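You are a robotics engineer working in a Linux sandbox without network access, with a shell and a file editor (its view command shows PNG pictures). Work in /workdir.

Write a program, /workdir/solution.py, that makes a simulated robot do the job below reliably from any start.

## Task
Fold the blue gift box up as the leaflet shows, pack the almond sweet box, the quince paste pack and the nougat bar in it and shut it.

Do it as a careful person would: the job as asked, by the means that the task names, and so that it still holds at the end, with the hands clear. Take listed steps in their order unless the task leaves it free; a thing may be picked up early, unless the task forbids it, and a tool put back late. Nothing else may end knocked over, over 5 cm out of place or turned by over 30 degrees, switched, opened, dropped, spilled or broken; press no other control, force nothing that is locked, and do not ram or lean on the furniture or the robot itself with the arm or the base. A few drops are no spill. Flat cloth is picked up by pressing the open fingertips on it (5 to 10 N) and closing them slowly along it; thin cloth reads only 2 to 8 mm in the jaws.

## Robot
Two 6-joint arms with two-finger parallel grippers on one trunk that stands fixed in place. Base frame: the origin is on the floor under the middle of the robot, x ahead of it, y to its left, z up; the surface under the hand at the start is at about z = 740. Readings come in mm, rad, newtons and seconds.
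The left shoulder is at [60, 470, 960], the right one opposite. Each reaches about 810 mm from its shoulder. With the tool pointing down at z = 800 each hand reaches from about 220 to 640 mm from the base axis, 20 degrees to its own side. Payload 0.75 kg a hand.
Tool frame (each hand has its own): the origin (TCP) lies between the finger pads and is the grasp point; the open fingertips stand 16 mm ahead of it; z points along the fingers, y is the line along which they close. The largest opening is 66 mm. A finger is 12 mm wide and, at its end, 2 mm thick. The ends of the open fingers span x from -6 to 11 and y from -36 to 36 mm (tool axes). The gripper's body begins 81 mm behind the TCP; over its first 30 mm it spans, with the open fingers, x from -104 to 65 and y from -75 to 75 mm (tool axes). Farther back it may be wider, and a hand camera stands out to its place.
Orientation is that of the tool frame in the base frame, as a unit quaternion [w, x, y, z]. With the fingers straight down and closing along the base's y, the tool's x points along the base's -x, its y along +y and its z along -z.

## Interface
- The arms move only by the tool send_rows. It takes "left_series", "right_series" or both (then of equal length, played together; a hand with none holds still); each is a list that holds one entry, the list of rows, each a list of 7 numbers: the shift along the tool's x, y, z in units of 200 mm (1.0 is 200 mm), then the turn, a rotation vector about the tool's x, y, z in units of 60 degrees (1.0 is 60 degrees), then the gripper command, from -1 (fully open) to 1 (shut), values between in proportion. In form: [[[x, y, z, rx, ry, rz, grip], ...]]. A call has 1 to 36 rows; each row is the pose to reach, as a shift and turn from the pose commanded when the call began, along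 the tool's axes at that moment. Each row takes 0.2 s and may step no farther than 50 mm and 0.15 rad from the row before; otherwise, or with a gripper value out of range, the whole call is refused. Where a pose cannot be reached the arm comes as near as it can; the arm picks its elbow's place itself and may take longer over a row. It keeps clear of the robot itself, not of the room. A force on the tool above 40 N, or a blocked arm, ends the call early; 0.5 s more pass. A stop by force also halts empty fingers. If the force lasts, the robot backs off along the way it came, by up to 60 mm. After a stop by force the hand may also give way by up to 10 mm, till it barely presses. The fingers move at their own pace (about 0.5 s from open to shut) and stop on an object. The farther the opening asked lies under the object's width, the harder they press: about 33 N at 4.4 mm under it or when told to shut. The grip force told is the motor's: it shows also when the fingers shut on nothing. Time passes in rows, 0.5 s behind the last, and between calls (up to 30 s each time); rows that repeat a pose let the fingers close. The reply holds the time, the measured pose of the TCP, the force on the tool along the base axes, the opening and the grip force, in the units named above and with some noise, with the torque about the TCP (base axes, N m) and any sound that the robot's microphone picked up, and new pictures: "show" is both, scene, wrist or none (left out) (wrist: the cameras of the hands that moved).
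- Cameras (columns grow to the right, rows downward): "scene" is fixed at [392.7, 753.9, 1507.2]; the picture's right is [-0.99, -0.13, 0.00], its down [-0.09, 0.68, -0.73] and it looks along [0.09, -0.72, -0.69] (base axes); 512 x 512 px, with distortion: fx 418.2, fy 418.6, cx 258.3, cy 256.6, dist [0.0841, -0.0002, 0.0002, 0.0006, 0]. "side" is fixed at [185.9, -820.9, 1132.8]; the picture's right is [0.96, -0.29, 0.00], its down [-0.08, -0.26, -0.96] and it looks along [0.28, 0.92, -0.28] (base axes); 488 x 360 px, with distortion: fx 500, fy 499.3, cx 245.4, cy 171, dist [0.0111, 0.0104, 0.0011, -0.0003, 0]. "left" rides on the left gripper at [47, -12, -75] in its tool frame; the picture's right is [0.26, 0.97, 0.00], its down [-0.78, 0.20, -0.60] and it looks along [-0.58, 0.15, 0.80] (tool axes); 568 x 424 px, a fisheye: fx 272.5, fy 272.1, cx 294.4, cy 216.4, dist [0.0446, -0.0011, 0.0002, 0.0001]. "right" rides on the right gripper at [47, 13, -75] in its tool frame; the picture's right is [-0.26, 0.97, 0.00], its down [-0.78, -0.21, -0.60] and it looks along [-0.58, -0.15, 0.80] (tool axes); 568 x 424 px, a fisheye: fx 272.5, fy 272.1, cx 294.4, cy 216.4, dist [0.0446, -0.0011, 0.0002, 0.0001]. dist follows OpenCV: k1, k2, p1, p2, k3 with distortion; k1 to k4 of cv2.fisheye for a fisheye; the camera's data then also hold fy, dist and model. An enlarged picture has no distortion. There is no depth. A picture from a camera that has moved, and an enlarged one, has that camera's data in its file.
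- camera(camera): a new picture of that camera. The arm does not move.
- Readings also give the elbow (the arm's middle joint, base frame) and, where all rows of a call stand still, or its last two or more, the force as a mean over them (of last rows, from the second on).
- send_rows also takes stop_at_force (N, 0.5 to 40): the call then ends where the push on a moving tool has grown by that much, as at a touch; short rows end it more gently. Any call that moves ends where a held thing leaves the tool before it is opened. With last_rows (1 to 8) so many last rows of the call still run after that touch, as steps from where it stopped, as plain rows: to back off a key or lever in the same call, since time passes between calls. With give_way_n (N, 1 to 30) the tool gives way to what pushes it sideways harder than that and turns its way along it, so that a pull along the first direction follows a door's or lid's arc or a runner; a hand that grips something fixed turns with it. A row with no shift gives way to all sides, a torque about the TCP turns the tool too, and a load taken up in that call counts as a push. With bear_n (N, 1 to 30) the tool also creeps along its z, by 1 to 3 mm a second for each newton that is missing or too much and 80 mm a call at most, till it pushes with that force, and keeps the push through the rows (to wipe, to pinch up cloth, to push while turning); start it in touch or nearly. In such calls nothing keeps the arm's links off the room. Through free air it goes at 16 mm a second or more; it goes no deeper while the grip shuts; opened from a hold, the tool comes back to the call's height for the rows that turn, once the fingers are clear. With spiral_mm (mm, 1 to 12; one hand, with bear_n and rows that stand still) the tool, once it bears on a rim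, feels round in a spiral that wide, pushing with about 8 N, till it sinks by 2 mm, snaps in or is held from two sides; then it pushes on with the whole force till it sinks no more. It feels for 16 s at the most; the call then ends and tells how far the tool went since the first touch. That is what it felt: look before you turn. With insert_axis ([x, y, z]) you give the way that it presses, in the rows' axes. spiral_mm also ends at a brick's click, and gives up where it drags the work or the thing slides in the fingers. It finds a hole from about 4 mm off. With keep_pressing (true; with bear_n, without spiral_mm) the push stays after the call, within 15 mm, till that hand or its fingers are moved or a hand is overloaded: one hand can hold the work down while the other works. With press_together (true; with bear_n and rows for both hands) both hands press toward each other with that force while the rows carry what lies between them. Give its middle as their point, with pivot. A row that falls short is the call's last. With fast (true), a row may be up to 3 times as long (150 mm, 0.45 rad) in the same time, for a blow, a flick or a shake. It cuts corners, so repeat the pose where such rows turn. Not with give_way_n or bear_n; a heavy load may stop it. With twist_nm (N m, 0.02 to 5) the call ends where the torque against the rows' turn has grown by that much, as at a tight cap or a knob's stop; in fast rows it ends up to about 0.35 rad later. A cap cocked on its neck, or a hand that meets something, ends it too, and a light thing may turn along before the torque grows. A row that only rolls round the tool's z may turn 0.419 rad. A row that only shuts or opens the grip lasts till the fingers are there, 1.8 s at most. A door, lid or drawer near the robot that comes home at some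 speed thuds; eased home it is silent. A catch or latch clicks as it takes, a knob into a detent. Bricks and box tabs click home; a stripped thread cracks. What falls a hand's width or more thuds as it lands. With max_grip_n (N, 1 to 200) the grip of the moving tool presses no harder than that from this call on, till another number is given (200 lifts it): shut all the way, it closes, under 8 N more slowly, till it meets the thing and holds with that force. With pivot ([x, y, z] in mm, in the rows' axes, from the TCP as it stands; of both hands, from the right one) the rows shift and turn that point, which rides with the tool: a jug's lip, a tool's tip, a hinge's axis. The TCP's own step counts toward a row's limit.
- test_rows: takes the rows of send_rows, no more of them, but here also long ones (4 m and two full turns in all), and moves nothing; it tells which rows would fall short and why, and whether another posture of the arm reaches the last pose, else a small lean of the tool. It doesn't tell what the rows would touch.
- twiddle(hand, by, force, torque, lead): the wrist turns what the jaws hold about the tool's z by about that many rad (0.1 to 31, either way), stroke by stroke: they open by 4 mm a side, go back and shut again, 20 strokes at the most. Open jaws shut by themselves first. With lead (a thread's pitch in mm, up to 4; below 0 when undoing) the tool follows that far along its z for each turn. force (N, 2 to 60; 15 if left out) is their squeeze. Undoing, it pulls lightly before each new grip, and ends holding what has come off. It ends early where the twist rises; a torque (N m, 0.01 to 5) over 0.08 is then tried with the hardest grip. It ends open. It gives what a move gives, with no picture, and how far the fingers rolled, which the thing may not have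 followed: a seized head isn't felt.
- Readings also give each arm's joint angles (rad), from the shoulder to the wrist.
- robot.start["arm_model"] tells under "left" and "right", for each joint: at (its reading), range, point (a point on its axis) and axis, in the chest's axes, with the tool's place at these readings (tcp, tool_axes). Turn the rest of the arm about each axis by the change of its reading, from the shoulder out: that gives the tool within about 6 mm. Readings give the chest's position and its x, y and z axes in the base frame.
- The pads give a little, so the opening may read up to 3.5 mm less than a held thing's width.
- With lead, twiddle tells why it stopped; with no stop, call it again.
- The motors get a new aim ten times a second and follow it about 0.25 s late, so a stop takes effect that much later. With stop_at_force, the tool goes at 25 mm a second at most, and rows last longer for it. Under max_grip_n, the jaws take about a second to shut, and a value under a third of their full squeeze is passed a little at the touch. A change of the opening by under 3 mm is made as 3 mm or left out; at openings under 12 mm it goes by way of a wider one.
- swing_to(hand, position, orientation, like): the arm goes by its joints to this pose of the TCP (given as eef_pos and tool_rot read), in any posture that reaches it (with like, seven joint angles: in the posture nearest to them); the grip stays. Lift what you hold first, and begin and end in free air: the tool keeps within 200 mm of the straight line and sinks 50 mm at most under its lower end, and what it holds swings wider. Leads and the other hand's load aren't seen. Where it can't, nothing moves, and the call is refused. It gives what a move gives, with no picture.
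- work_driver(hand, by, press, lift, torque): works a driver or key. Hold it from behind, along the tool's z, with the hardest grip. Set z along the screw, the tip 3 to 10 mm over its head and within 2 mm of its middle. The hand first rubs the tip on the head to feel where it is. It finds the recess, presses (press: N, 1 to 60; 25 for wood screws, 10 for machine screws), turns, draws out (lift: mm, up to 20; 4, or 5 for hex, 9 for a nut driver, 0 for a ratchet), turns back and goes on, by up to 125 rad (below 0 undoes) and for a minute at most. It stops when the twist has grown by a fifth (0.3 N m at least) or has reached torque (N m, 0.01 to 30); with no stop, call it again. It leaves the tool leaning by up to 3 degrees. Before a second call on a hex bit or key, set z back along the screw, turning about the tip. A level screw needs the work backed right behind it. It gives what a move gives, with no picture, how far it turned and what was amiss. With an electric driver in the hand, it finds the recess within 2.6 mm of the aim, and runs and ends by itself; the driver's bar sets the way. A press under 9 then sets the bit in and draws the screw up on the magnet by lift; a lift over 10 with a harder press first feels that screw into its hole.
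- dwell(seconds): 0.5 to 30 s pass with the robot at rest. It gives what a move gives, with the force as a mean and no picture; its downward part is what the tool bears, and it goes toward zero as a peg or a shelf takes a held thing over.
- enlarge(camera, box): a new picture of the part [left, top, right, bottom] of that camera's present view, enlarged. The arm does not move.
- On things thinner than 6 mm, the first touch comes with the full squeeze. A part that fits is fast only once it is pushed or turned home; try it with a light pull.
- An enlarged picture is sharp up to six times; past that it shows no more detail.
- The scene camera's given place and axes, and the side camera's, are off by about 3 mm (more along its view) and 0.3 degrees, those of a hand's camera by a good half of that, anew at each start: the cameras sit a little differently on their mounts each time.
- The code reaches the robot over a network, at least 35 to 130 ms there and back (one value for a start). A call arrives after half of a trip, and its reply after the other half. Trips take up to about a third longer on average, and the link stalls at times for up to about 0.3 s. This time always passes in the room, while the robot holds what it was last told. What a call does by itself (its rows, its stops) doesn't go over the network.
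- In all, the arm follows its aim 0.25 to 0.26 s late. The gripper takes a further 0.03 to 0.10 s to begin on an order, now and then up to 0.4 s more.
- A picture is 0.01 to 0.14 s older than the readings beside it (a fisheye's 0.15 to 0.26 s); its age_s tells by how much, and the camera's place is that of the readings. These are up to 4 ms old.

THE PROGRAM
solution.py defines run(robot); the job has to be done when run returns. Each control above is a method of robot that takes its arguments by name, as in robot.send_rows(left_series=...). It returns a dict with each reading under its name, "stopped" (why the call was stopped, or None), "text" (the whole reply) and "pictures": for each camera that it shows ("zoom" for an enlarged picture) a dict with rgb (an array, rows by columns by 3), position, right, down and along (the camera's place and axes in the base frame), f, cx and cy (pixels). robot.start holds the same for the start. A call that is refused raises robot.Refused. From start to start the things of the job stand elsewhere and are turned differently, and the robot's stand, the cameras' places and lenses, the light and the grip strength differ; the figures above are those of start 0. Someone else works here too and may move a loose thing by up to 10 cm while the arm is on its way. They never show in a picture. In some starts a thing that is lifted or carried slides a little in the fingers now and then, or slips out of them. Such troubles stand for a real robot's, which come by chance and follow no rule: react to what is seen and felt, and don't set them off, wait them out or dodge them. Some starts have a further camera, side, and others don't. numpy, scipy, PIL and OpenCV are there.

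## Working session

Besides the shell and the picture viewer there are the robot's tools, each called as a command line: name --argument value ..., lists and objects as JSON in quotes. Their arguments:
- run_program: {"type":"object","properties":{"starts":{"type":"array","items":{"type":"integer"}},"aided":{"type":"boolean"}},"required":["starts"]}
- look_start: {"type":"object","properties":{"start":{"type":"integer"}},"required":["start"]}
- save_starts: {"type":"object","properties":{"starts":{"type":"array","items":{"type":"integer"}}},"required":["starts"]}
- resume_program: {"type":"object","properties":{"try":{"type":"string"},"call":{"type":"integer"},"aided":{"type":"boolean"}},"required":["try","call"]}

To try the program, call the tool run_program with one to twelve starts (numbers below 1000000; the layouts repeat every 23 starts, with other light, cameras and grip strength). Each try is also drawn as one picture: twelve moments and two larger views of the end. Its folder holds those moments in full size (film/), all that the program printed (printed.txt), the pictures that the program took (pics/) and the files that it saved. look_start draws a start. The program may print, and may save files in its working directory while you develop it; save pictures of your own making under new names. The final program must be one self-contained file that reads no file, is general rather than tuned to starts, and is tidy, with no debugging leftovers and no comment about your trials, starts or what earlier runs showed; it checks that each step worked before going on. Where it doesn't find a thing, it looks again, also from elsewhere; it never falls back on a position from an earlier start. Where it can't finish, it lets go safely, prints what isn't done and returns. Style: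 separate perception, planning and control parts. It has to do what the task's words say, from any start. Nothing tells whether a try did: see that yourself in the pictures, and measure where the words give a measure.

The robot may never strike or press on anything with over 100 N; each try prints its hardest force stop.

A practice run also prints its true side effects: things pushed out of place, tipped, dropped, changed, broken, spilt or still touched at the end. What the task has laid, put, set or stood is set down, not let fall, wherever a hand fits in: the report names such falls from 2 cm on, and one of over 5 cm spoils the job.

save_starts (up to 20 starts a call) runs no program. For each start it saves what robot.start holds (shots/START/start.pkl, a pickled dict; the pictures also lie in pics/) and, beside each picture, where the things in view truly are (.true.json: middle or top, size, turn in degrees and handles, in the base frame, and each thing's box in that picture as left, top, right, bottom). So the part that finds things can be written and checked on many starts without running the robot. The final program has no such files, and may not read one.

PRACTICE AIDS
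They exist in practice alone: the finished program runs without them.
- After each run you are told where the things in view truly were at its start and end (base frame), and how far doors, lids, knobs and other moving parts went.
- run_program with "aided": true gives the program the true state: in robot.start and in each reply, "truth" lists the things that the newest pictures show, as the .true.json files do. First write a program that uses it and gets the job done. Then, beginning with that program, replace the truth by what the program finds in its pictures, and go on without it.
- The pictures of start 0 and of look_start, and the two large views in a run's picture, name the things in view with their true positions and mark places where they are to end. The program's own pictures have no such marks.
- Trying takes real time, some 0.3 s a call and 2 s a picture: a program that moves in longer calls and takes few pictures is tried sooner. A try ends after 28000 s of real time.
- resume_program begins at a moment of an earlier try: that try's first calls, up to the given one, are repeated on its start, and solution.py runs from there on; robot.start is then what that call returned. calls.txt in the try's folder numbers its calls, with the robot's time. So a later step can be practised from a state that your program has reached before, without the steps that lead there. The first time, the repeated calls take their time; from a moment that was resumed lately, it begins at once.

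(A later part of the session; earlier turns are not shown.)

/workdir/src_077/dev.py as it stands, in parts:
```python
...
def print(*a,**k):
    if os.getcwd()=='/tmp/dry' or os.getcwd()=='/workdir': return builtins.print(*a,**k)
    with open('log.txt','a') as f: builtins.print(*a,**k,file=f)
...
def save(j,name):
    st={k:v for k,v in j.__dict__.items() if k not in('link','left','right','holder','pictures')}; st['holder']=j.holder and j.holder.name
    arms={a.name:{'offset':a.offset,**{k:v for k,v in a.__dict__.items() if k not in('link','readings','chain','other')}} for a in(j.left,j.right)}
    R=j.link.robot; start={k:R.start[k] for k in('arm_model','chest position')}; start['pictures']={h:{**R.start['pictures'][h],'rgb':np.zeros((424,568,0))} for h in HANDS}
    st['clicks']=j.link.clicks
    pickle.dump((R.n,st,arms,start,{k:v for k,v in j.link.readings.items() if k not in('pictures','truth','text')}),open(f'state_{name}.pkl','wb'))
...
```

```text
truly, at the end (base frame, mm): blue gift box middle [320.0, 114.0, 741.0], turned -101.0 degrees; almond sweet box middle [314.0, 74.0, 752.0], turned -11.0 degrees; blue gift box inside top [324.0, 113.0, 743.0], turned -101.0 degrees; quince paste pack middle [329.0, 154.0, 752.0], turned -10.0 degrees; nougat bar middle [325.0, 116.0, 753.0], turned -10.0 degrees; blue gift box left wall top middle [337.0, 198.0, 804.0], turned to 93.1 degrees (shut 90.0, open 0.0); blue gift box left front ear middle [305.0, 204.0, 772.0], turned to 89.5 degrees (shut 90.0, open 0.0); blue gift box left outer wall middle [337.0, 201.0, 773.0], turned to 89.6 degrees (shut 90.0, open 0.0); blue gift box left lid wing middle [336.0, 188.0, 779.0], turned to 94.7 degrees (shut 90.0, open 0.0); blue gift box left inner wall middle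 [336.0, 194.0, 773.0], turned to 86.2 degrees (shut 90.0, open 0.0); blue gift box left back ear middle [367.0, 192.0, 771.0], turned to 89.5 degrees (shut 90.0, open 0.0); blue gift box lid middle [320.0, 114.0, 802.0], turned to 91.2 degrees (shut 90.0, open 0.0); blue gift box front wall middle [264.0, 125.0, 773.0], turned to 89.2 degrees (shut 90.0, open 0.0); blue gift box tuck flap middle [267.0, 124.0, 772.0], turned to 88.4 degrees (shut 90.0, open 0.0); blue gift box back wall middle [375.0, 103.0, 773.0], turned to 91.2 degrees (shut 90.0, open 0.0); blue gift box right wall top middle [304.0, 30.0, 804.0], turned to 91.3 degrees (shut 90.0, open 0.0)
truly, parts that move: blue gift box left outer wall turns from 90 (shut) to 0 (open) degrees: -0 at the start, -0.4 to 90.4 on the way, 89.6 at the end; blue gift box left wall top turns from 90 (shut) to 0 (open) degrees: 0 at the start, -2 to 97.6 on the way, 93.1 at the end; blue gift box left front ear turns from 90 (shut) to 0 (open) degrees: -0 at the start, -68.1 to 151.2 on the way, 89.5 at the end; blue gift box left back ear turns from 90 (shut) to 0 (open) degrees: 0 at the start, -76.1 to 141.9 on the way, 89.5 at the end; blue gift box left inner wall turns from 90 (shut) to 0 (open) degrees: 0 at the start, 0 to 99.4 on the way, 86.2 at the end; blue gift box front wall turns from 90 (shut) to 0 (open) degrees: 0 at the start, 0 to 157.9 on the way, 89.2 at the end; blue gift box back wall turns from 90 (shut) to 0 (open) degrees: -0 at the start, -0.6 to 161.7 on the way, 91.2 at the end; blue gift box left lid wing turns from 90 (shut) to 0 (open) degrees: 0 at the start, -0.7 to 159.8 on the way, 94.7 at the end
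The box is folded, packed and shut.

start 122: the program ran to its end; ended at 1697 s after 757 calls; force stops 0; side effects: none; picture: runs/078_start122/film.png
truly, at the start (base frame, mm): blue gift box middle [398.0, 234.0, 741.0], turned -79.0 degrees; almond sweet box middle [513.0, -158.0, 761.0], turned -115.0 degrees; blue gift box inside top [402.0, 235.0, 743.0], turned -79.0 degrees; quince paste pack middle [436.0, -118.0, 761.0], turned -124.0 degrees; nougat bar middle [365.0, -81.0, 762.0], turned -114.0 degrees; blue gift box front wall middle [312.0, 217.0, 741.0], turned to 0.0 degrees (shut 90.0, open 0.0); blue gift box right front ear middle [333.0, 110.0, 741.0], turned to -0.0 degrees (shut 90.0, open 0.0); blue gift box right outer wall middle [420.0, 116.0, 741.0], turned to -0.0 degrees (shut 90.0, open 0.0); blue gift box left front ear middle [292.0, 326.0, 741.0], turned to -0.0 degrees (shut 90.0, open 0.0); blue gift box back wall middle [485.0, 250.0, 741.0], turned to -0.0 degrees (shut 90.0, open 0.0); blue gift box left outer wall middle [376.0, 352.0, 741.0], turned to -0.0 degrees (shut 90.0, open 0.0); blue gift box right wall top middle [427.0, 82.0, 741.0], turned to 0.0 degrees (shut 90.0, open 0.0); sweets board middle [441.0, -120.0, 746.0], turned -118.0 degrees; blue gift box right back ear middle [504.0, 142.0, 741.0], turned to 0.0 degrees (shut 90.0, open 0.0); blue gift box left wall top middle [369.0, 386.0, 741.0], turned to 0.0 degrees (shut 90.0, open 0.0); blue gift box left back ear middle [463.0, 358.0, 741.0], turned to 0.0 degrees (shut 90.0, open 0.0)
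truly, at the end (base frame, mm): blue gift box middle [325.0, 108.0, 741.0], turned -102.0 degrees; almond sweet box middle [318.0, 67.0, 752.0], turned 169.0 degrees; blue gift box inside top [329.0, 107.0, 743.0], turned -102.0 degrees; quince paste pack middle [336.0, 149.0, 752.0], turned 168.0 degrees; nougat bar middle [328.0, 109.0, 753.0], turned 168.0 degrees; blue gift box left wall top middle [343.0, 191.0, 804.0], turned to 93.1 degrees (shut 90.0, open 0.0); blue gift box left front ear middle [312.0, 198.0, 772.0], turned to 89.5 degrees (shut 90.0, open 0.0); blue gift box left outer wall middle [344.0, 195.0, 773.0], turned to 89.6 degrees (shut 90.0, open 0.0); blue gift box left lid wing middle [342.0, 183.0, 779.0], turned to 91.1 degrees (shut 90.0, open 0.0); blue gift box left inner wall middle [342.0, 188.0, 773.0], turned to 86.2 degrees (shut 90.0, open 0.0); blue gift box left back ear middle [373.0, 185.0, 771.0], turned to 89.5 degrees (shut 90.0, open 0.0); blue gift box lid middle [326.0, 108.0, 803.0], turned to 91.0 degrees (shut 90.0, open 0.0); blue gift box front wall middle [270.0, 120.0, 773.0], turned to 89.3 degrees (shut 90.0, open 0.0); blue gift box tuck flap middle [273.0, 119.0, 773.0], turned to 88.6 degrees (shut 90.0, open 0.0); blue gift box back wall middle [380.0, 96.0, 773.0], turned to 91.1 degrees (shut 90.0, open 0.0); sweets board middle [440.0, -122.0, 746.0], turned -117.0 degrees
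truly, parts that move: blue gift box front wall turns from 90 (shut) to 0 (open) degrees: 0 at the start, 0 to 158.5 on the way, 89.3 at the end; blue gift box right front ear turns from 90 (shut) to 0 (open) degrees: -0 at the start, -70.3 to 143.6 on the way, 89.5 at the end; blue gift box right outer wall turns from 90 (shut) to 0 (open) degrees: -0 at the start, -0.2 to 91.1 on the way, 89.6 at the end; blue gift box left front ear turns from 90 (shut) to 0 (open) degrees: -0 at the start, -70.3 to 151.3 on the way, 89.5 at the end; blue gift box back wall turns from 90 (shut) to 0 (open) degrees: -0 at the start, -0.2 to 161.8 on the way, 91.1 at the end; blue gift box left outer wall turns from 90 (shut) to 0 (open) degrees: -0 at the start, -0.1 to 90.4 on the way, 89.6 at the end; blue gift box right wall top turns from 90 (shut) to 0 (open) degrees: 0 at the start, -1.7 to 94.4 on the way, 91.9 at the end; blue gift box right back ear turns from 90 (shut) to 0 (open) degrees: 0 at the start, -76.5 to 150 on the way, 89.5 at the end
Trying to pack the nougat bar: stopped in row 2 (right hand): the held thing left the tool; the commanded pose is now the measured one
The box is folded, packed and shut.

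start 123: the program ran to its end; ended at 1790 s after 781 calls; force stops 0; side effects: none; picture: runs/078_start123/film.png
truly, at the start (base frame, mm): blue gift box middle [290.0, 206.0, 741.0], turned -71.0 degrees; almond sweet box middle [417.0, -123.0, 761.0], turned -36.0 degrees; blue gift box inside top [293.0, 207.0, 743.0], turned -71.0 degrees; quince paste pack middle [362.0, -190.0, 761.0], turned -45.0 degrees; nougat bar middle [312.0, -253.0, 762.0], turned -35.0 degrees; sweets board middle [365.0, -186.0, 746.0], turned -39.0 degrees; blue gift box back wall middle [373.0, 234.0, 741.0], turned to -0.0 degrees (shut 90.0, open 0.0); blue gift box right back ear middle [407.0, 130.0, 741.0], turned to 0.0 degrees (shut 90.0, open 0.0); blue gift box lid middle [455.0, 262.0, 741.0], turned to -0.0 degrees (shut 90.0, open 0.0); blue gift box right outer wall middle [328.0, 92.0, 741.0], turned to -0.0 degrees (shut 90.0, open 0.0); blue gift box right inner wall middle [350.0, 27.0, 741.0], turned to 0.0 degrees (shut 90.0, open 0.0); blue gift box left back ear middle [337.0, 338.0, 741.0], turned to 0.0 degrees (shut 90.0, open 0.0); blue gift box right lid wing middle [487.0, 167.0, 741.0], turned to 0.0 degrees (shut 90.0, open 0.0); blue gift box right wall top middle [339.0, 59.0, 741.0], turned to 0.0 degrees (shut 90.0, open 0.0); blue gift box front wall middle [206.0, 178.0, 741.0], turned to 0.0 degrees (shut 90.0, open 0.0); blue gift box left outer wall middle [251.0, 320.0, 741.0], turned to -0.0 degrees (shut 90.0, open 0.0)
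truly, at the end (base frame, mm): blue gift box middle [321.0, 111.0, 741.0], turned -102.0 degrees; almond sweet box middle [316.0, 72.0, 752.0], turned -14.0 degrees; blue gift box inside top [325.0, 111.0, 743.0], turned -102.0 degrees; quince paste pack middle [331.0, 152.0, 752.0], turned -12.0 degrees; nougat bar middle [326.0, 115.0, 753.0], turned 168.0 degrees; blue gift box left wall top middle [338.0, 195.0, 804.0], turned to 92.5 degrees (shut 90.0, open 0.0); blue gift box left front ear middle [307.0, 201.0, 772.0], turned to 89.5 degrees (shut 90.0, open 0.0); blue gift box left outer wall middle [339.0, 198.0, 773.0], turned to 89.6 degrees (shut 90.0, open 0.0); blue gift box left lid wing middle [337.0, 185.0, 779.0], turned to 94.2 degrees (shut 90.0, open 0.0); blue gift box left inner wall middle [338.0, 191.0, 773.0], turned to 86.9 degrees (shut 90.0, open 0.0); blue gift box left back ear middle [368.0, 188.0, 771.0], turned to 89.5 degrees (shut 90.0, open 0.0); sweets board middle [365.0, -186.0, 746.0], turned -39.0 degrees; blue gift box lid middle [321.0, 111.0, 802.0], turned to 91.1 degrees (shut 90.0, open 0.0); blue gift box front wall middle [265.0, 123.0, 773.0], turned to 89.3 degrees (shut 90.0, open 0.0); blue gift box tuck flap middle [268.0, 123.0, 772.0], turned to 88.5 degrees (shut 90.0, open 0.0); blue gift box back wall middle [375.0, 100.0, 773.0], turned to 91.1 degrees (shut 90.0, open 0.0)
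truly, parts that move: blue gift box back wall turns from 90 (shut) to 0 (open) degrees: -0 at the start, -0.6 to 161.7 on the way, 91.1 at the end; blue gift box right back ear turns from 90 (shut) to 0 (open) degrees: 0 at the start, -76.2 to 147.5 on the way, 89.5 at the end; blue gift box lid turns from 90 (shut) to 0 (open) degrees: -0 at the start, -58.3 to 91.3 on the way, 91.1 at the end; blue gift box right outer wall turns from 90 (shut) to 0 (open) degrees: -0 at the start, -0.1 to 90.8 on the way, 89.6 at the end; blue gift box right inner wall turns from 90 (shut) to 0 (open) degrees: 0 at the start, 0 to 111.1 on the way, 88.6 at the end; blue gift box left back ear turns from 90 (shut) to 0 (open) degrees: 0 at the start, -76.2 to 137.8 on the way, 89.5 at the end; blue gift box right lid wing turns from 90 (shut) to 0 (open) degrees: 0 at the start, -1.2 to 160 on the way, 95.3 at the end; blue gift box right wall top turns from 90 (shut) to 0 (open) degrees: 0 at the start, -1.6 to 94.1 on the way, 90.7 at the end
Trying to pack the quince paste pack: stopped in row 2 (right hand): the held thing left the tool; the commanded pose is now the measured one
The box is folded, packed and shut.

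start 124: the program ran to its end; ended at 1711 s after 749 calls; force stops 0; side effects: none; picture: runs/078_start124/film.png
truly, at the start (base frame, mm): blue gift box middle [333.0, 51.0, 741.0], turned -66.0 degrees; almond sweet box middle [384.0, -351.0, 761.0], turned 99.0 degrees; blue gift box inside top [337.0, 52.0, 743.0], turned -66.0 degrees; quince paste pack middle [471.0, -341.0, 761.0], turned 90.0 degrees; nougat bar middle [550.0, -332.0, 762.0], turned 100.0 degrees; blue gift box back wall middle [414.0, 86.0, 741.0], turned to -0.0 degrees (shut 90.0, open 0.0); blue gift box front wall middle [253.0, 15.0, 741.0], turned to 0.0 degrees (shut 90.0, open 0.0); blue gift box right outer wall middle [382.0, -59.0, 741.0], turned to -0.0 degrees (shut 90.0, open 0.0); blue gift box right back ear middle [457.0, -15.0, 741.0], turned to 0.0 degrees (shut 90.0, open 0.0); blue gift box left outer wall middle [285.0, 160.0, 741.0], turned to -0.0 degrees (shut 90.0, open 0.0); blue gift box right front ear middle [299.0, -85.0, 741.0], turned to -0.0 degrees (shut 90.0, open 0.0); blue gift box right wall top middle [396.0, -91.0, 741.0], turned to 0.0 degrees (shut 90.0, open 0.0); blue gift box left back ear middle [368.0, 186.0, 741.0], turned to 0.0 degrees (shut 90.0, open 0.0); blue gift box left front ear middle [209.0, 116.0, 741.0], turned to -0.0 degrees (shut 90.0, open 0.0); blue gift box lid middle [493.0, 121.0, 741.0], turned to -0.0 degrees (shut 90.0, open 0.0); blue gift box left wall top middle [270.0, 192.0, 741.0], turned to 0.0 degrees (shut 90.0, open 0.0)
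truly, at the end (base frame, mm): blue gift box middle [332.0, 112.0, 741.0], turned -101.0 degrees; almond sweet box middle [326.0, 73.0, 752.0], turned -11.0 degrees; blue gift box inside top [336.0, 111.0, 743.0], turned -101.0 degrees; quince paste pack middle [344.0, 153.0, 752.0], turned -11.0 degrees; nougat bar middle [337.0, 112.0, 753.0], turned -11.0 degrees; blue gift box left wall top middle [347.0, 196.0, 804.0], turned to 93.0 degrees (shut 90.0, open 0.0); blue gift box left front ear middle [316.0, 201.0, 772.0], turned to 89.5 degrees (shut 90.0, open 0.0); blue gift box left outer wall middle [348.0, 199.0, 773.0], turned to 89.6 degrees (shut 90.0, open 0.0); blue gift box left lid wing middle [346.0, 186.0, 779.0], turned to 93.5 degrees (shut 90.0, open 0.0); sweets board middle [466.0, -342.0, 746.0], turned 96.0 degrees; blue gift box left inner wall middle [347.0, 192.0, 773.0], turned to 86.4 degrees (shut 90.0, open 0.0); blue gift box left back ear middle [378.0, 190.0, 771.0], turned to 89.5 degrees (shut 90.0, open 0.0); blue gift box lid middle [332.0, 112.0, 802.0], turned to 91.2 degrees (shut 90.0, open 0.0); blue gift box front wall middle [276.0, 122.0, 773.0], turned to 89.3 degrees (shut 90.0, open 0.0); blue gift box tuck flap middle [279.0, 122.0, 772.0], turned to 88.4 degrees (shut 90.0, open 0.0); blue gift box back wall middle [387.0, 102.0, 773.0], turned to 91.1 degrees (shut 90.0, open 0.0)
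truly, parts that move: blue gift box back wall turns from 90 (shut) to 0 (open) degrees: -0 at the start, -1.1 to 161.7 on the way, 91.1 at the end; blue gift box front wall turns from 90 (shut) to 0 (open) degrees: 0 at the start, 0 to 156.7 on the way, 89.3 at the end; blue gift box right outer wall turns from 90 (shut) to 0 (open) degrees: -0 at the start, -0.1 to 90.3 on the way, 89.6 at the end; blue gift box right back ear turns from 90 (shut) to 0 (open) degrees: 0 at the start, -76.1 to 149.2 on the way, 89.5 at the end; blue gift box left outer wall turns from 90 (shut) to 0 (open) degrees: -0 at the start, -0.1 to 90.3 on the way, 89.6 at the end; blue gift box right front ear turns from 90 (shut) to 0 (open) degrees: -0 at the start, -64.4 to 140.1 on the way, 89.5 at the end; blue gift box right wall top turns from 90 (shut) to 0 (open) degrees: 0 at the start, -1.9 to 94.5 on the way, 91 at the end; blue gift box left back ear turns from 90 (shut) to 0 (open) degrees: 0 at the start, -76.1 to 139.8 on the way, 89.5 at the end
The box is folded, packed and shut.

start 125: the program ran to its end; ended at 1789 s after 799 calls; force stops 0; side effects: none; picture: runs/078_start125/film.png
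truly, at the start (base frame, mm): blue gift box middle [304.0, 183.0, 741.0], turned -67.0 degrees; almond sweet box middle [316.0, -270.0, 761.0], turned -180.0 degrees; blue gift box inside top [308.0, 185.0, 743.0], turned -67.0 degrees; quince paste pack middle [321.0, -183.0, 761.0], turned 171.0 degrees; nougat bar middle [325.0, -103.0, 762.0], turned -179.0 degrees; sweets board middle [320.0, -188.0, 746.0], turned 177.0 degrees; blue gift box right front ear middle [268.0, 48.0, 741.0], turned to -0.0 degrees (shut 90.0, open 0.0); blue gift box front wall middle [224.0, 149.0, 741.0], turned to 0.0 degrees (shut 90.0, open 0.0); blue gift box right outer wall middle [351.0, 73.0, 741.0], turned to -0.0 degrees (shut 90.0, open 0.0); blue gift box right wall top middle [365.0, 40.0, 741.0], turned to 0.0 degrees (shut 90.0, open 0.0); blue gift box right inner wall middle [378.0, 9.0, 741.0], turned to 0.0 degrees (shut 90.0, open 0.0); blue gift box right back ear middle [427.0, 116.0, 741.0], turned to 0.0 degrees (shut 90.0, open 0.0); blue gift box back wall middle [385.0, 217.0, 741.0], turned to -0.0 degrees (shut 90.0, open 0.0); blue gift box left front ear middle [182.0, 250.0, 741.0], turned to -0.0 degrees (shut 90.0, open 0.0); blue gift box left outer wall middle [257.0, 293.0, 741.0], turned to -0.0 degrees (shut 90.0, open 0.0); blue gift box left wall top middle [244.0, 325.0, 741.0], turned to 0.0 degrees (shut 90.0, open 0.0)
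truly, at the end (base frame, mm): blue gift box middle [327.0, 107.0, 741.0], turned -103.0 degrees; almond sweet box middle [317.0, 66.0, 752.0], turned -13.0 degrees; blue gift box inside top [331.0, 106.0, 743.0], turned -103.0 degrees; quince paste pack middle [340.0, 149.0, 752.0], turned -13.0 degrees; nougat bar middle [329.0, 110.0, 753.0], turned -13.0 degrees; blue gift box left wall top middle [347.0, 190.0, 804.0], turned to 92.7 degrees (shut 90.0, open 0.0); blue gift box left front ear middle [316.0, 197.0, 772.0], turned to 89.5 degrees (shut 90.0, open 0.0); blue gift box left outer wall middle [347.0, 193.0, 773.0], turned to 89.6 degrees (shut 90.0, open 0.0); blue gift box left lid wing middle [346.0, 181.0, 779.0], turned to 91.5 degrees (shut 90.0, open 0.0); blue gift box left inner wall middle [346.0, 187.0, 773.0], turned to 86.7 degrees (shut 90.0, open 0.0); blue gift box left back ear middle [377.0, 183.0, 771.0], turned to 89.5 degrees (shut 90.0, open 0.0); sweets board middle [320.0, -188.0, 746.0], turned 177.0 degrees; blue gift box lid middle [328.0, 107.0, 802.0], turned to 91.2 degrees (shut 90.0, open 0.0); blue gift box front wall middle [272.0, 120.0, 773.0], turned to 89.3 degrees (shut 90.0, open 0.0); blue gift box tuck flap middle [275.0, 119.0, 772.0], turned to 88.4 degrees (shut 90.0, open 0.0); blue gift box back wall middle [382.0, 95.0, 773.0], turned to 91.1 degrees (shut 90.0, open 0.0)
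truly, parts that move: blue gift box right front ear turns from 90 (shut) to 0 (open) degrees: -0 at the start, -69.5 to 149.2 on the way, 89.5 at the end; blue gift box front wall turns from 90 (shut) to 0 (open) degrees: 0 at the start, 0 to 158.3 on the way, 89.3 at the end; blue gift box right outer wall turns from 90 (shut) to 0 (open) degrees: -0 at the start, -1.2 to 90.5 on the way, 89.6 at the end; blue gift box right wall top turns from 90 (shut) to 0 (open) degrees: 0 at the start, -4.3 to 94.9 on the way, 91.5 at the end; blue gift box right inner wall turns from 90 (shut) to 0 (open) degrees: 0 at the start, 0 to 109.8 on the way, 87.8 at the end; blue gift box right back ear turns from 90 (shut) to 0 (open) degrees: 0 at the start, -75.4 to 151.1 on the way, 89.5 at the end; blue gift box back wall turns from 90 (shut) to 0 (open) degrees: -0 at the start, -0.8 to 161.5 on the way, 91.1 at the end; blue gift box left front ear turns from 90 (shut) to 0 (open) degrees: -0 at the start, -69.5 to 152.1 on the way, 89.5 at the end
The box is folded, packed and shut.

start 126: the program ran to its end; ended at 1847 s after 799 calls; force stops 0; side effects: none; picture: runs/078_start126/film.png
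truly, at the start (base frame, mm): blue gift box middle [317.0, 205.0, 741.0], turned -105.0 degrees; almond sweet box middle [373.0, -206.0, 761.0], turned 111.0 degrees; blue gift box inside top [321.0, 204.0, 743.0], turned -105.0 degrees; quince paste pack middle [456.0, -180.0, 761.0], turned 102.0 degrees; nougat bar middle [532.0, -155.0, 762.0], turned 112.0 degrees; sweets board middle [451.0, -181.0, 746.0], turned 108.0 degrees; blue gift box right inner wall middle [267.0, 23.0, 741.0], turned to 0.0 degrees (shut 90.0, open 0.0); blue gift box right wall top middle [276.0, 56.0, 741.0], turned to 0.0 degrees (shut 90.0, open 0.0); blue gift box right back ear middle [371.0, 76.0, 741.0], turned to 0.0 degrees (shut 90.0, open 0.0); blue gift box right outer wall middle [285.0, 89.0, 741.0], turned to -0.0 degrees (shut 90.0, open 0.0); blue gift box right lid wing middle [459.0, 62.0, 741.0], turned to 0.0 degrees (shut 90.0, open 0.0); blue gift box back wall middle [402.0, 182.0, 741.0], turned to -0.0 degrees (shut 90.0, open 0.0); blue gift box front wall middle [232.0, 228.0, 741.0], turned to -0.0 degrees (shut 90.0, open 0.0); blue gift box right front ear middle [204.0, 122.0, 741.0], turned to -0.0 degrees (shut 90.0, open 0.0); blue gift box left outer wall middle [349.0, 321.0, 741.0], turned to -0.0 degrees (shut 90.0, open 0.0); blue gift box left back ear middle [430.0, 288.0, 741.0], turned to 0.0 degrees (shut 90.0, open 0.0)
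truly, at the end (base frame, mm): blue gift box middle [324.0, 109.0, 741.0], turned -104.0 degrees; almond sweet box middle [320.0, 68.0, 752.0], turned -14.0 degrees; blue gift box inside top [328.0, 108.0, 743.0], turned -104.0 degrees; quince paste pack middle [338.0, 150.0, 752.0], turned -14.0 degrees; nougat bar middle [329.0, 110.0, 753.0], turned -14.0 degrees; blue gift box left wall top middle [345.0, 191.0, 804.0], turned to 93.2 degrees (shut 90.0, open 0.0); blue gift box left front ear middle [314.0, 199.0, 772.0], turned to 89.5 degrees (shut 90.0, open 0.0); blue gift box left outer wall middle [346.0, 195.0, 773.0], turned to 89.6 degrees (shut 90.0, open 0.0); blue gift box left lid wing middle [343.0, 182.0, 779.0], turned to 92.7 degrees (shut 90.0, open 0.0); blue gift box left inner wall middle [344.0, 188.0, 773.0], turned to 86.1 degrees (shut 90.0, open 0.0); blue gift box left back ear middle [375.0, 184.0, 771.0], turned to 89.5 degrees (shut 90.0, open 0.0); blue gift box lid middle [325.0, 109.0, 802.0], turned to 91.3 degrees (shut 90.0, open 0.0); blue gift box front wall middle [269.0, 122.0, 773.0], turned to 89.3 degrees (shut 90.0, open 0.0); blue gift box tuck flap middle [272.0, 122.0, 772.0], turned to 88.3 degrees (shut 90.0, open 0.0); sweets board middle [451.0, -181.0, 746.0], turned 108.0 degrees; blue gift box back wall middle [378.0, 95.0, 773.0], turned to 91.1 degrees (shut 90.0, open 0.0)
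truly, parts that move: blue gift box right inner wall turns from 90 (shut) to 0 (open) degrees: 0 at the start, 0 to 114.9 on the way, 88.3 at the end; blue gift box right wall top turns from 90 (shut) to 0 (open) degrees: 0 at the start, -1.9 to 94.9 on the way, 91.1 at the end; blue gift box right back ear turns from 90 (shut) to 0 (open) degrees: 0 at the start, -73.9 to 148.1 on the way, 89.5 at the end; blue gift box right outer wall turns from 90 (shut) to 0 (open) degrees: -0 at the start, -0.1 to 93.2 on the way, 89.6 at the end; blue gift box right lid wing turns from 90 (shut) to 0 (open) degrees: 0 at the start, -1.1 to 158.5 on the way, 93 at the end; blue gift box back wall turns from 90 (shut) to 0 (open) degrees: -0 at the start, -0.1 to 161 on the way, 91.1 at the end; blue gift box front wall turns from 90 (shut) to 0 (open) degrees: -0 at the start, -0 to 153.9 on the way, 89.3 at the end; blue gift box right front ear turns from 90 (shut) to 0 (open) degrees: -0 at the start, -55.2 to 139.4 on the way, 89.5 at the end
The box is folded, packed and shut.

start 127: the program ran to its end; ended at 1791 s after 793 calls; force stops 2, the hardest at 40 N; side effects: none; picture: runs/078_start127/film.png
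truly, at the start (base frame, mm): blue gift box middle [402.0, 135.0, 741.0], turned -71.0 degrees; almond sweet box middle [540.0, -279.0, 761.0], turned -117.0 degrees; blue gift box inside top [406.0, 137.0, 743.0], turned -71.0 degrees; quince paste pack middle [465.0, -236.0, 761.0], turned -126.0 degrees; nougat bar middle [396.0, -196.0, 762.0], turned -116.0 degrees; blue gift box front wall middle [319.0, 107.0, 741.0], turned to 0.0 degrees (shut 90.0, open 0.0); blue gift box left front ear middle [284.0, 211.0, 741.0], turned to -0.0 degrees (shut 90.0, open 0.0); blue gift box right front ear middle [356.0, 3.0, 741.0], turned to -0.0 degrees (shut 90.0, open 0.0); blue gift box left outer wall middle [363.0, 249.0, 741.0], turned to -0.0 degrees (shut 90.0, open 0.0); blue gift box right outer wall middle [442.0, 22.0, 741.0], turned to -0.0 degrees (shut 90.0, open 0.0); blue gift box back wall middle [486.0, 164.0, 741.0], turned to -0.0 degrees (shut 90.0, open 0.0); blue gift box left wall top middle [352.0, 282.0, 741.0], turned to 0.0 degrees (shut 90.0, open 0.0); blue gift box right wall top middle [453.0, -11.0, 741.0], turned to 0.0 degrees (shut 90.0, open 0.0); sweets board middle [469.0, -238.0, 746.0], turned -120.0 degrees; blue gift box left back ear middle [448.0, 268.0, 741.0], turned to 0.0 degrees (shut 90.0, open 0.0); blue gift box left inner wall middle [340.0, 314.0, 741.0], turned to 0.0 degrees (shut 90.0, open 0.0)
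truly, at the end (base frame, mm): blue gift box middle [326.0, 111.0, 741.0], turned -104.0 degrees; almond sweet box middle [321.0, 72.0, 752.0], turned 166.0 degrees; blue gift box inside top [330.0, 110.0, 743.0], turned -104.0 degrees; quince paste pack middle [340.0, 152.0, 752.0], turned -14.0 degrees; nougat bar middle [334.0, 114.0, 753.0], turned -14.0 degrees; blue gift box left wall top middle [347.0, 194.0, 804.0], turned to 92.9 degrees (shut 90.0, open 0.0); blue gift box left front ear middle [316.0, 202.0, 772.0], turned to 89.5 degrees (shut 90.0, open 0.0); blue gift box left outer wall middle [347.0, 197.0, 773.0], turned to 89.6 degrees (shut 90.0, open 0.0); blue gift box left lid wing middle [346.0, 186.0, 779.0], turned to 89.9 degrees (shut 90.0, open 0.0); blue gift box left inner wall middle [346.0, 190.0, 773.0], turned to 86.4 degrees (shut 90.0, open 0.0); blue gift box left back ear middle [377.0, 186.0, 771.0], turned to 89.5 degrees (shut 90.0, open 0.0); blue gift box lid middle [326.0, 111.0, 802.0], turned to 91.4 degrees (shut 90.0, open 0.0); sweets board middle [469.0, -238.0, 746.0], turned -120.0 degrees; blue gift box front wall middle [271.0, 125.0, 773.0], turned to 89.5 degrees (shut 90.0, open 0.0); blue gift box tuck flap middle [274.0, 124.0, 772.0], turned to 88.2 degrees (shut 90.0, open 0.0); blue gift box back wall middle [380.0, 98.0, 773.0], turned to 90.9 degrees (shut 90.0, open 0.0)
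truly, parts that move: blue gift box front wall turns from 90 (shut) to 0 (open) degrees: 0 at the start, 0 to 159.4 on the way, 89.5 at the end; blue gift box left front ear turns from 90 (shut) to 0 (open) degrees: -0 at the start, -72.9 to 151.9 on the way, 89.5 at the end; blue gift box right front ear turns from 90 (shut) to 0 (open) degrees: -0 at the start, -72.9 to 146.4 on the way, 89.5 at the end; blue gift box left outer wall turns from 90 (shut) to 0 (open) degrees: -0 at the start, -0.1 to 90.4 on the way, 89.6 at the end; blue gift box right outer wall turns from 90 (shut) to 0 (open) degrees: -0 at the start, -0.1 to 90.3 on the way, 89.6 at the end; blue gift box back wall turns from 90 (shut) to 0 (open) degrees: -0 at the start, -0.2 to 161.8 on the way, 90.9 at the end; blue gift box left wall top turns from 90 (shut) to 0 (open) degrees: 0 at the start, -1.1 to 98.1 on the way, 92.9 at the end; blue gift box right wall top turns from 90 (shut) to 0 (open) degrees: 0 at the start, -1.3 to 94.9 on the way, 91.2 at the end
Trying to fold the panel 'front': stopped in row 4 (right hand): the force on the tool passed its limit at 40 N (the readings are from after the stop); the commanded pose is now the measured one
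Trying to roll the left inner wall in till its tabs click: stopped in row 2 (left hand): the force on the tool passed its limit at 40 N (the readings are from after the stop); the commanded pose is now the measured one
The box is folded, packed and shut.
```

```bash
cd /workdir; cmp solution.py runs/078_start127/solution.py && echo same; ls runs/078_start118 runs/078_start118/film; grep -n -i "stop\|force" runs/078_start118/calls.txt | head; grep -n -i "stop\|force" runs/078_start127/calls.txt | head; grep -n -i "stop\|left the" runs/078_start122/calls.txt runs/078_start123/calls.txt | head; python3 - <<'E'
from PIL import Image
import glob
ims=[]
for s in [107,110]+list(range(118,128)):
    f=sorted(glob.glob(f'/workdir/runs/078_start{s}/film/*'))
    ims.append(Image.open(f[-1]).convert('RGB').resize((400,400)))
print(f)
W=Image.new('RGB',(1600,1200))
for i,m in enumerate(ims): W.paste(m,(400*(i%4),400*(i//4)))
W.save('/tmp/ends078.png')
E
```

```text
same
runs/078_start118:
calls.txt
film
film.png
pics
printed.txt
solution.py

runs/078_start118/film:
00_0s.png
01_45s.png
02_92s.png
03_152s.png
04_236s.png
05_369s.png
06_594s.png
07_735s.png
08_912s.png
09_1136s.png
10_1402s.png
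11_1711s.png
['/workdir/runs/078_start127/film/00_0s.png', '/workdir/runs/078_start127/film/01_45s.png', '/workdir/runs/078_start127/film/02_93s.png', '/workdir/runs/078_start127/film/03_152s.png', '/workdir/runs/078_start127/film/04_241s.png', '/workdir/runs/078_start127/film/05_376s.png', '/workdir/runs/078_start127/film/06_637s.png', '/workdir/runs/078_start127/film/07_800s.png', '/workdir/runs/078_start127/film/08_1003s.png', '/workdir/runs/078_start127/film/09_1234s.png', '/workdir/runs/078_start127/film/10_1521s.png', '/workdir/runs/078_start127/film/11_1791s.png']
```

View /workdir/runs/078_start122/film.png

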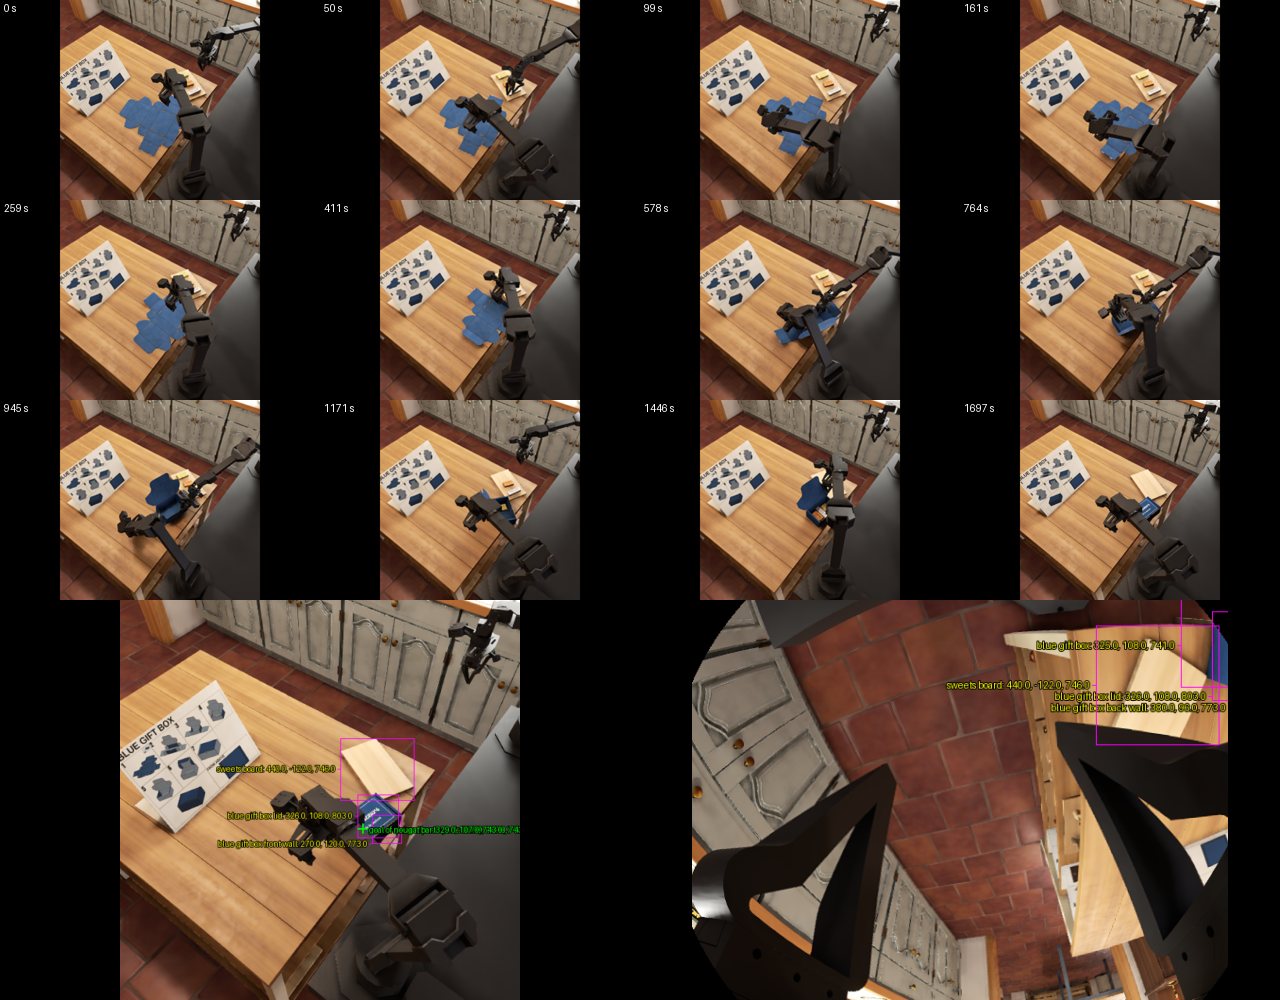

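View /tmp/ends078.png

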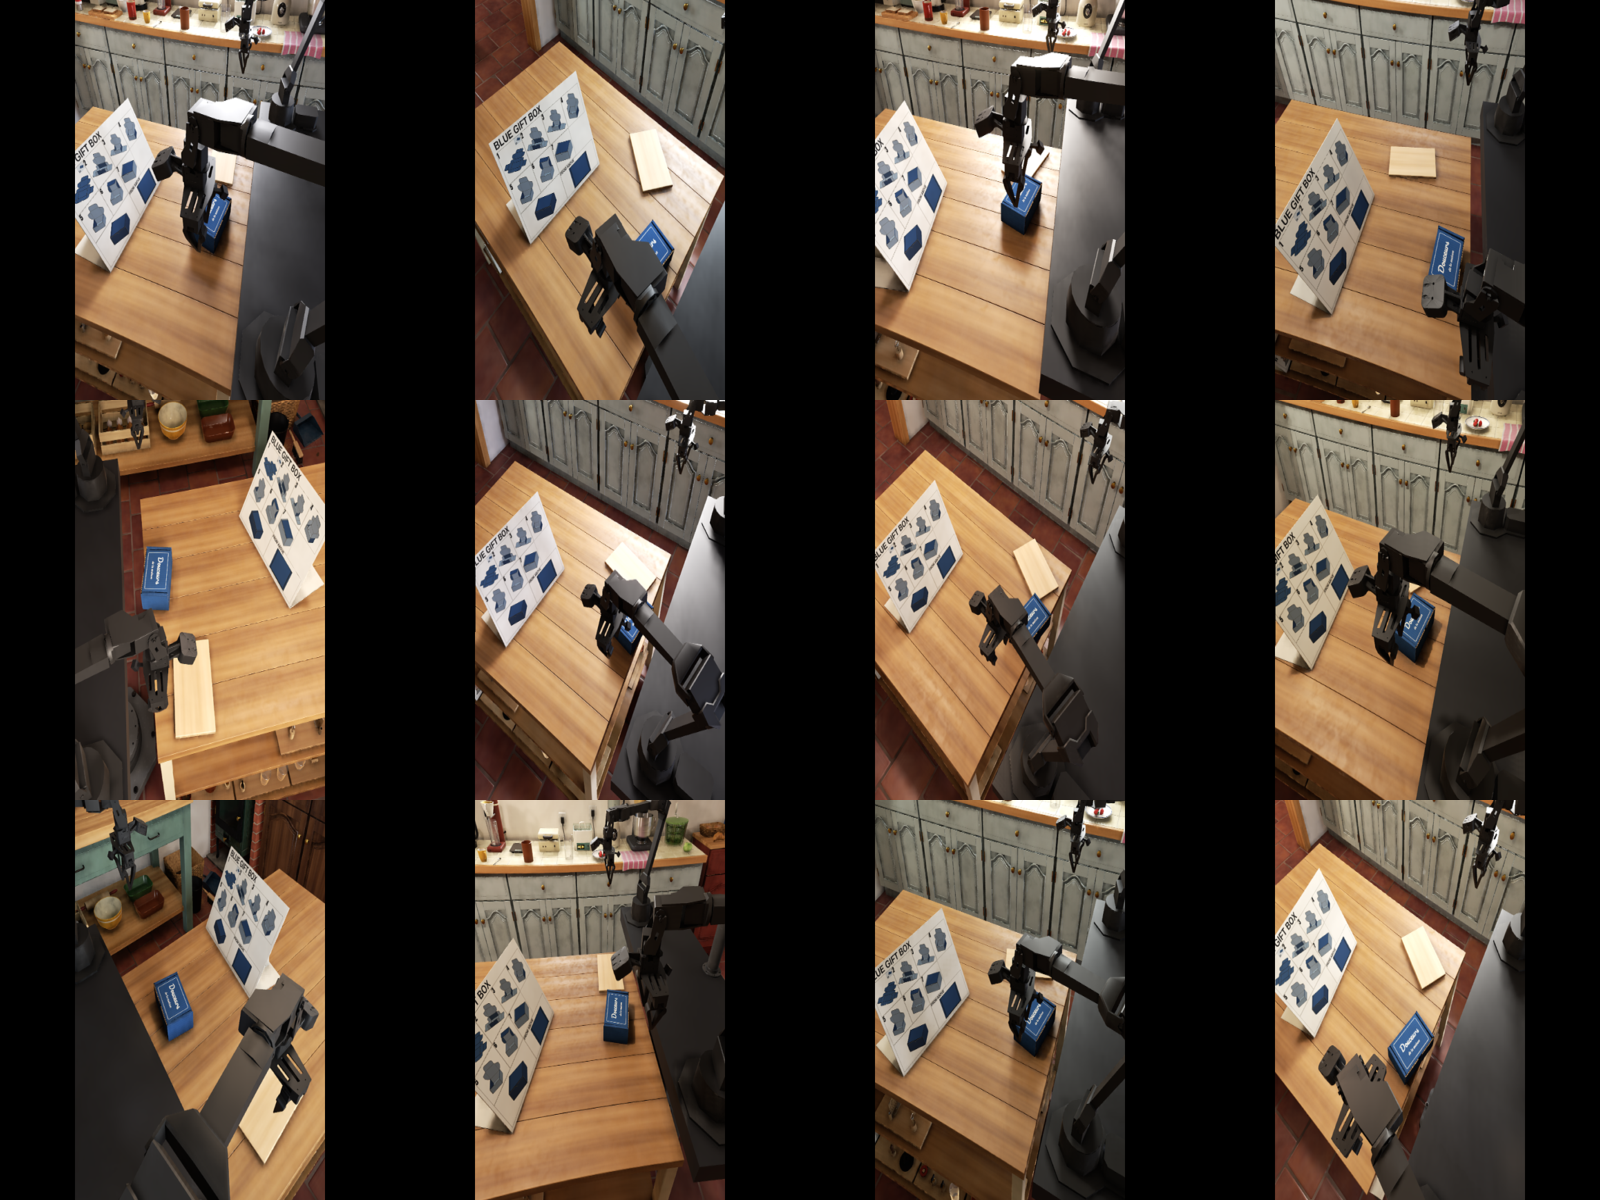

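```bash
cd /workdir; head -3 runs/078_start118/calls.txt; cat runs/078_start118/printed.txt; grep -n "stopped" solution.py; grep -n "#" solution.py | grep -i "start\b\|trial\|run \|earlier\|debug\|TODO" ; grep -n "open(\|np.load\|pickle\|imwrite\|truth" solution.py; grep -n "print(" solution.py; sed -n 1,25p solution.py
```

```text
1 3.3 s send_rows
2 5.0 s send_rows
3 6.1 s dwell
The box is folded, packed and shut.
1256:        stopped = self.link.call("send_rows", **self.series(poses, gaps), **options)["stopped"]
1257:        self.sent = self.read if stopped else poses[-1]
1258:        if stopped:
1260:            self.other.press_again(0.85 if self.other.overloaded(stopped) else 1)
1262:        return stopped
1307:            stopped = self.send(sum(parts, []), [g for g, part in zip(gaps, parts) for _ in part], **options)
1308:            if stopped:
1311:                if carrying or stops > 8 or not ("left the tool" in stopped or self.other.overloaded(stopped)):
1313:                    raise Mishap(stopped)
1314:                row = int(re.search(r"row (\d+)", stopped).group(1))
1322:    def overloaded(self, stopped):
1324:        return self.push.any() and f"({self.name} hand): the force" in stopped
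1398:        stopped = link.call("send_rows", **series)["stopped"]
1399:        if stopped:
1402:            raise Mishap(stopped)
685:    # The item's edge and the lettering run close beside the line, and may catch a single fit.
1548:                print(f"Backing away: {mishap}")
1562:                print(f"Letting go: {trouble}")
2084:                print(f"Trying to {what}: {mishap}")
2194:            print(f"Stopped: {trouble}. Not done: {', '.join(what for what, _ in stages[index:])}.")
2197:    print("The box is folded, packed and shut.")
"""Folds the gift box from its flat blank, packs the three sweets in it, and shuts it.

Geometry describes the box as panels joined by creases. Perception fits that model, and the labels
of the sweets, to the pictures of the hand cameras. Planning works out hand poses from it. Control
moves the arms, looks after every step, and repeats a step that has not worked.

Lengths are in mm, forces in N, and angles in degrees, but for those of the joints (rad).
"""
import re
from collections import namedtuple

import cv2
import numpy as np
from scipy.optimize import least_squares
from scipy.spatial.transform import Rotation

# ---------------------------------------------------------------- geometry
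TABLE_Z = 740.0
HANDS = ("left", "right")
SIDE = {"left": 1, "right": -1}
EX, EY, EZ = np.eye(3)
FULL_GAP = 66.0  # the widest opening of the jaws
TIP, TIP_MIDDLE = 16.0, 2.6  # where the fingers' ends are, along the tool's z and x
```

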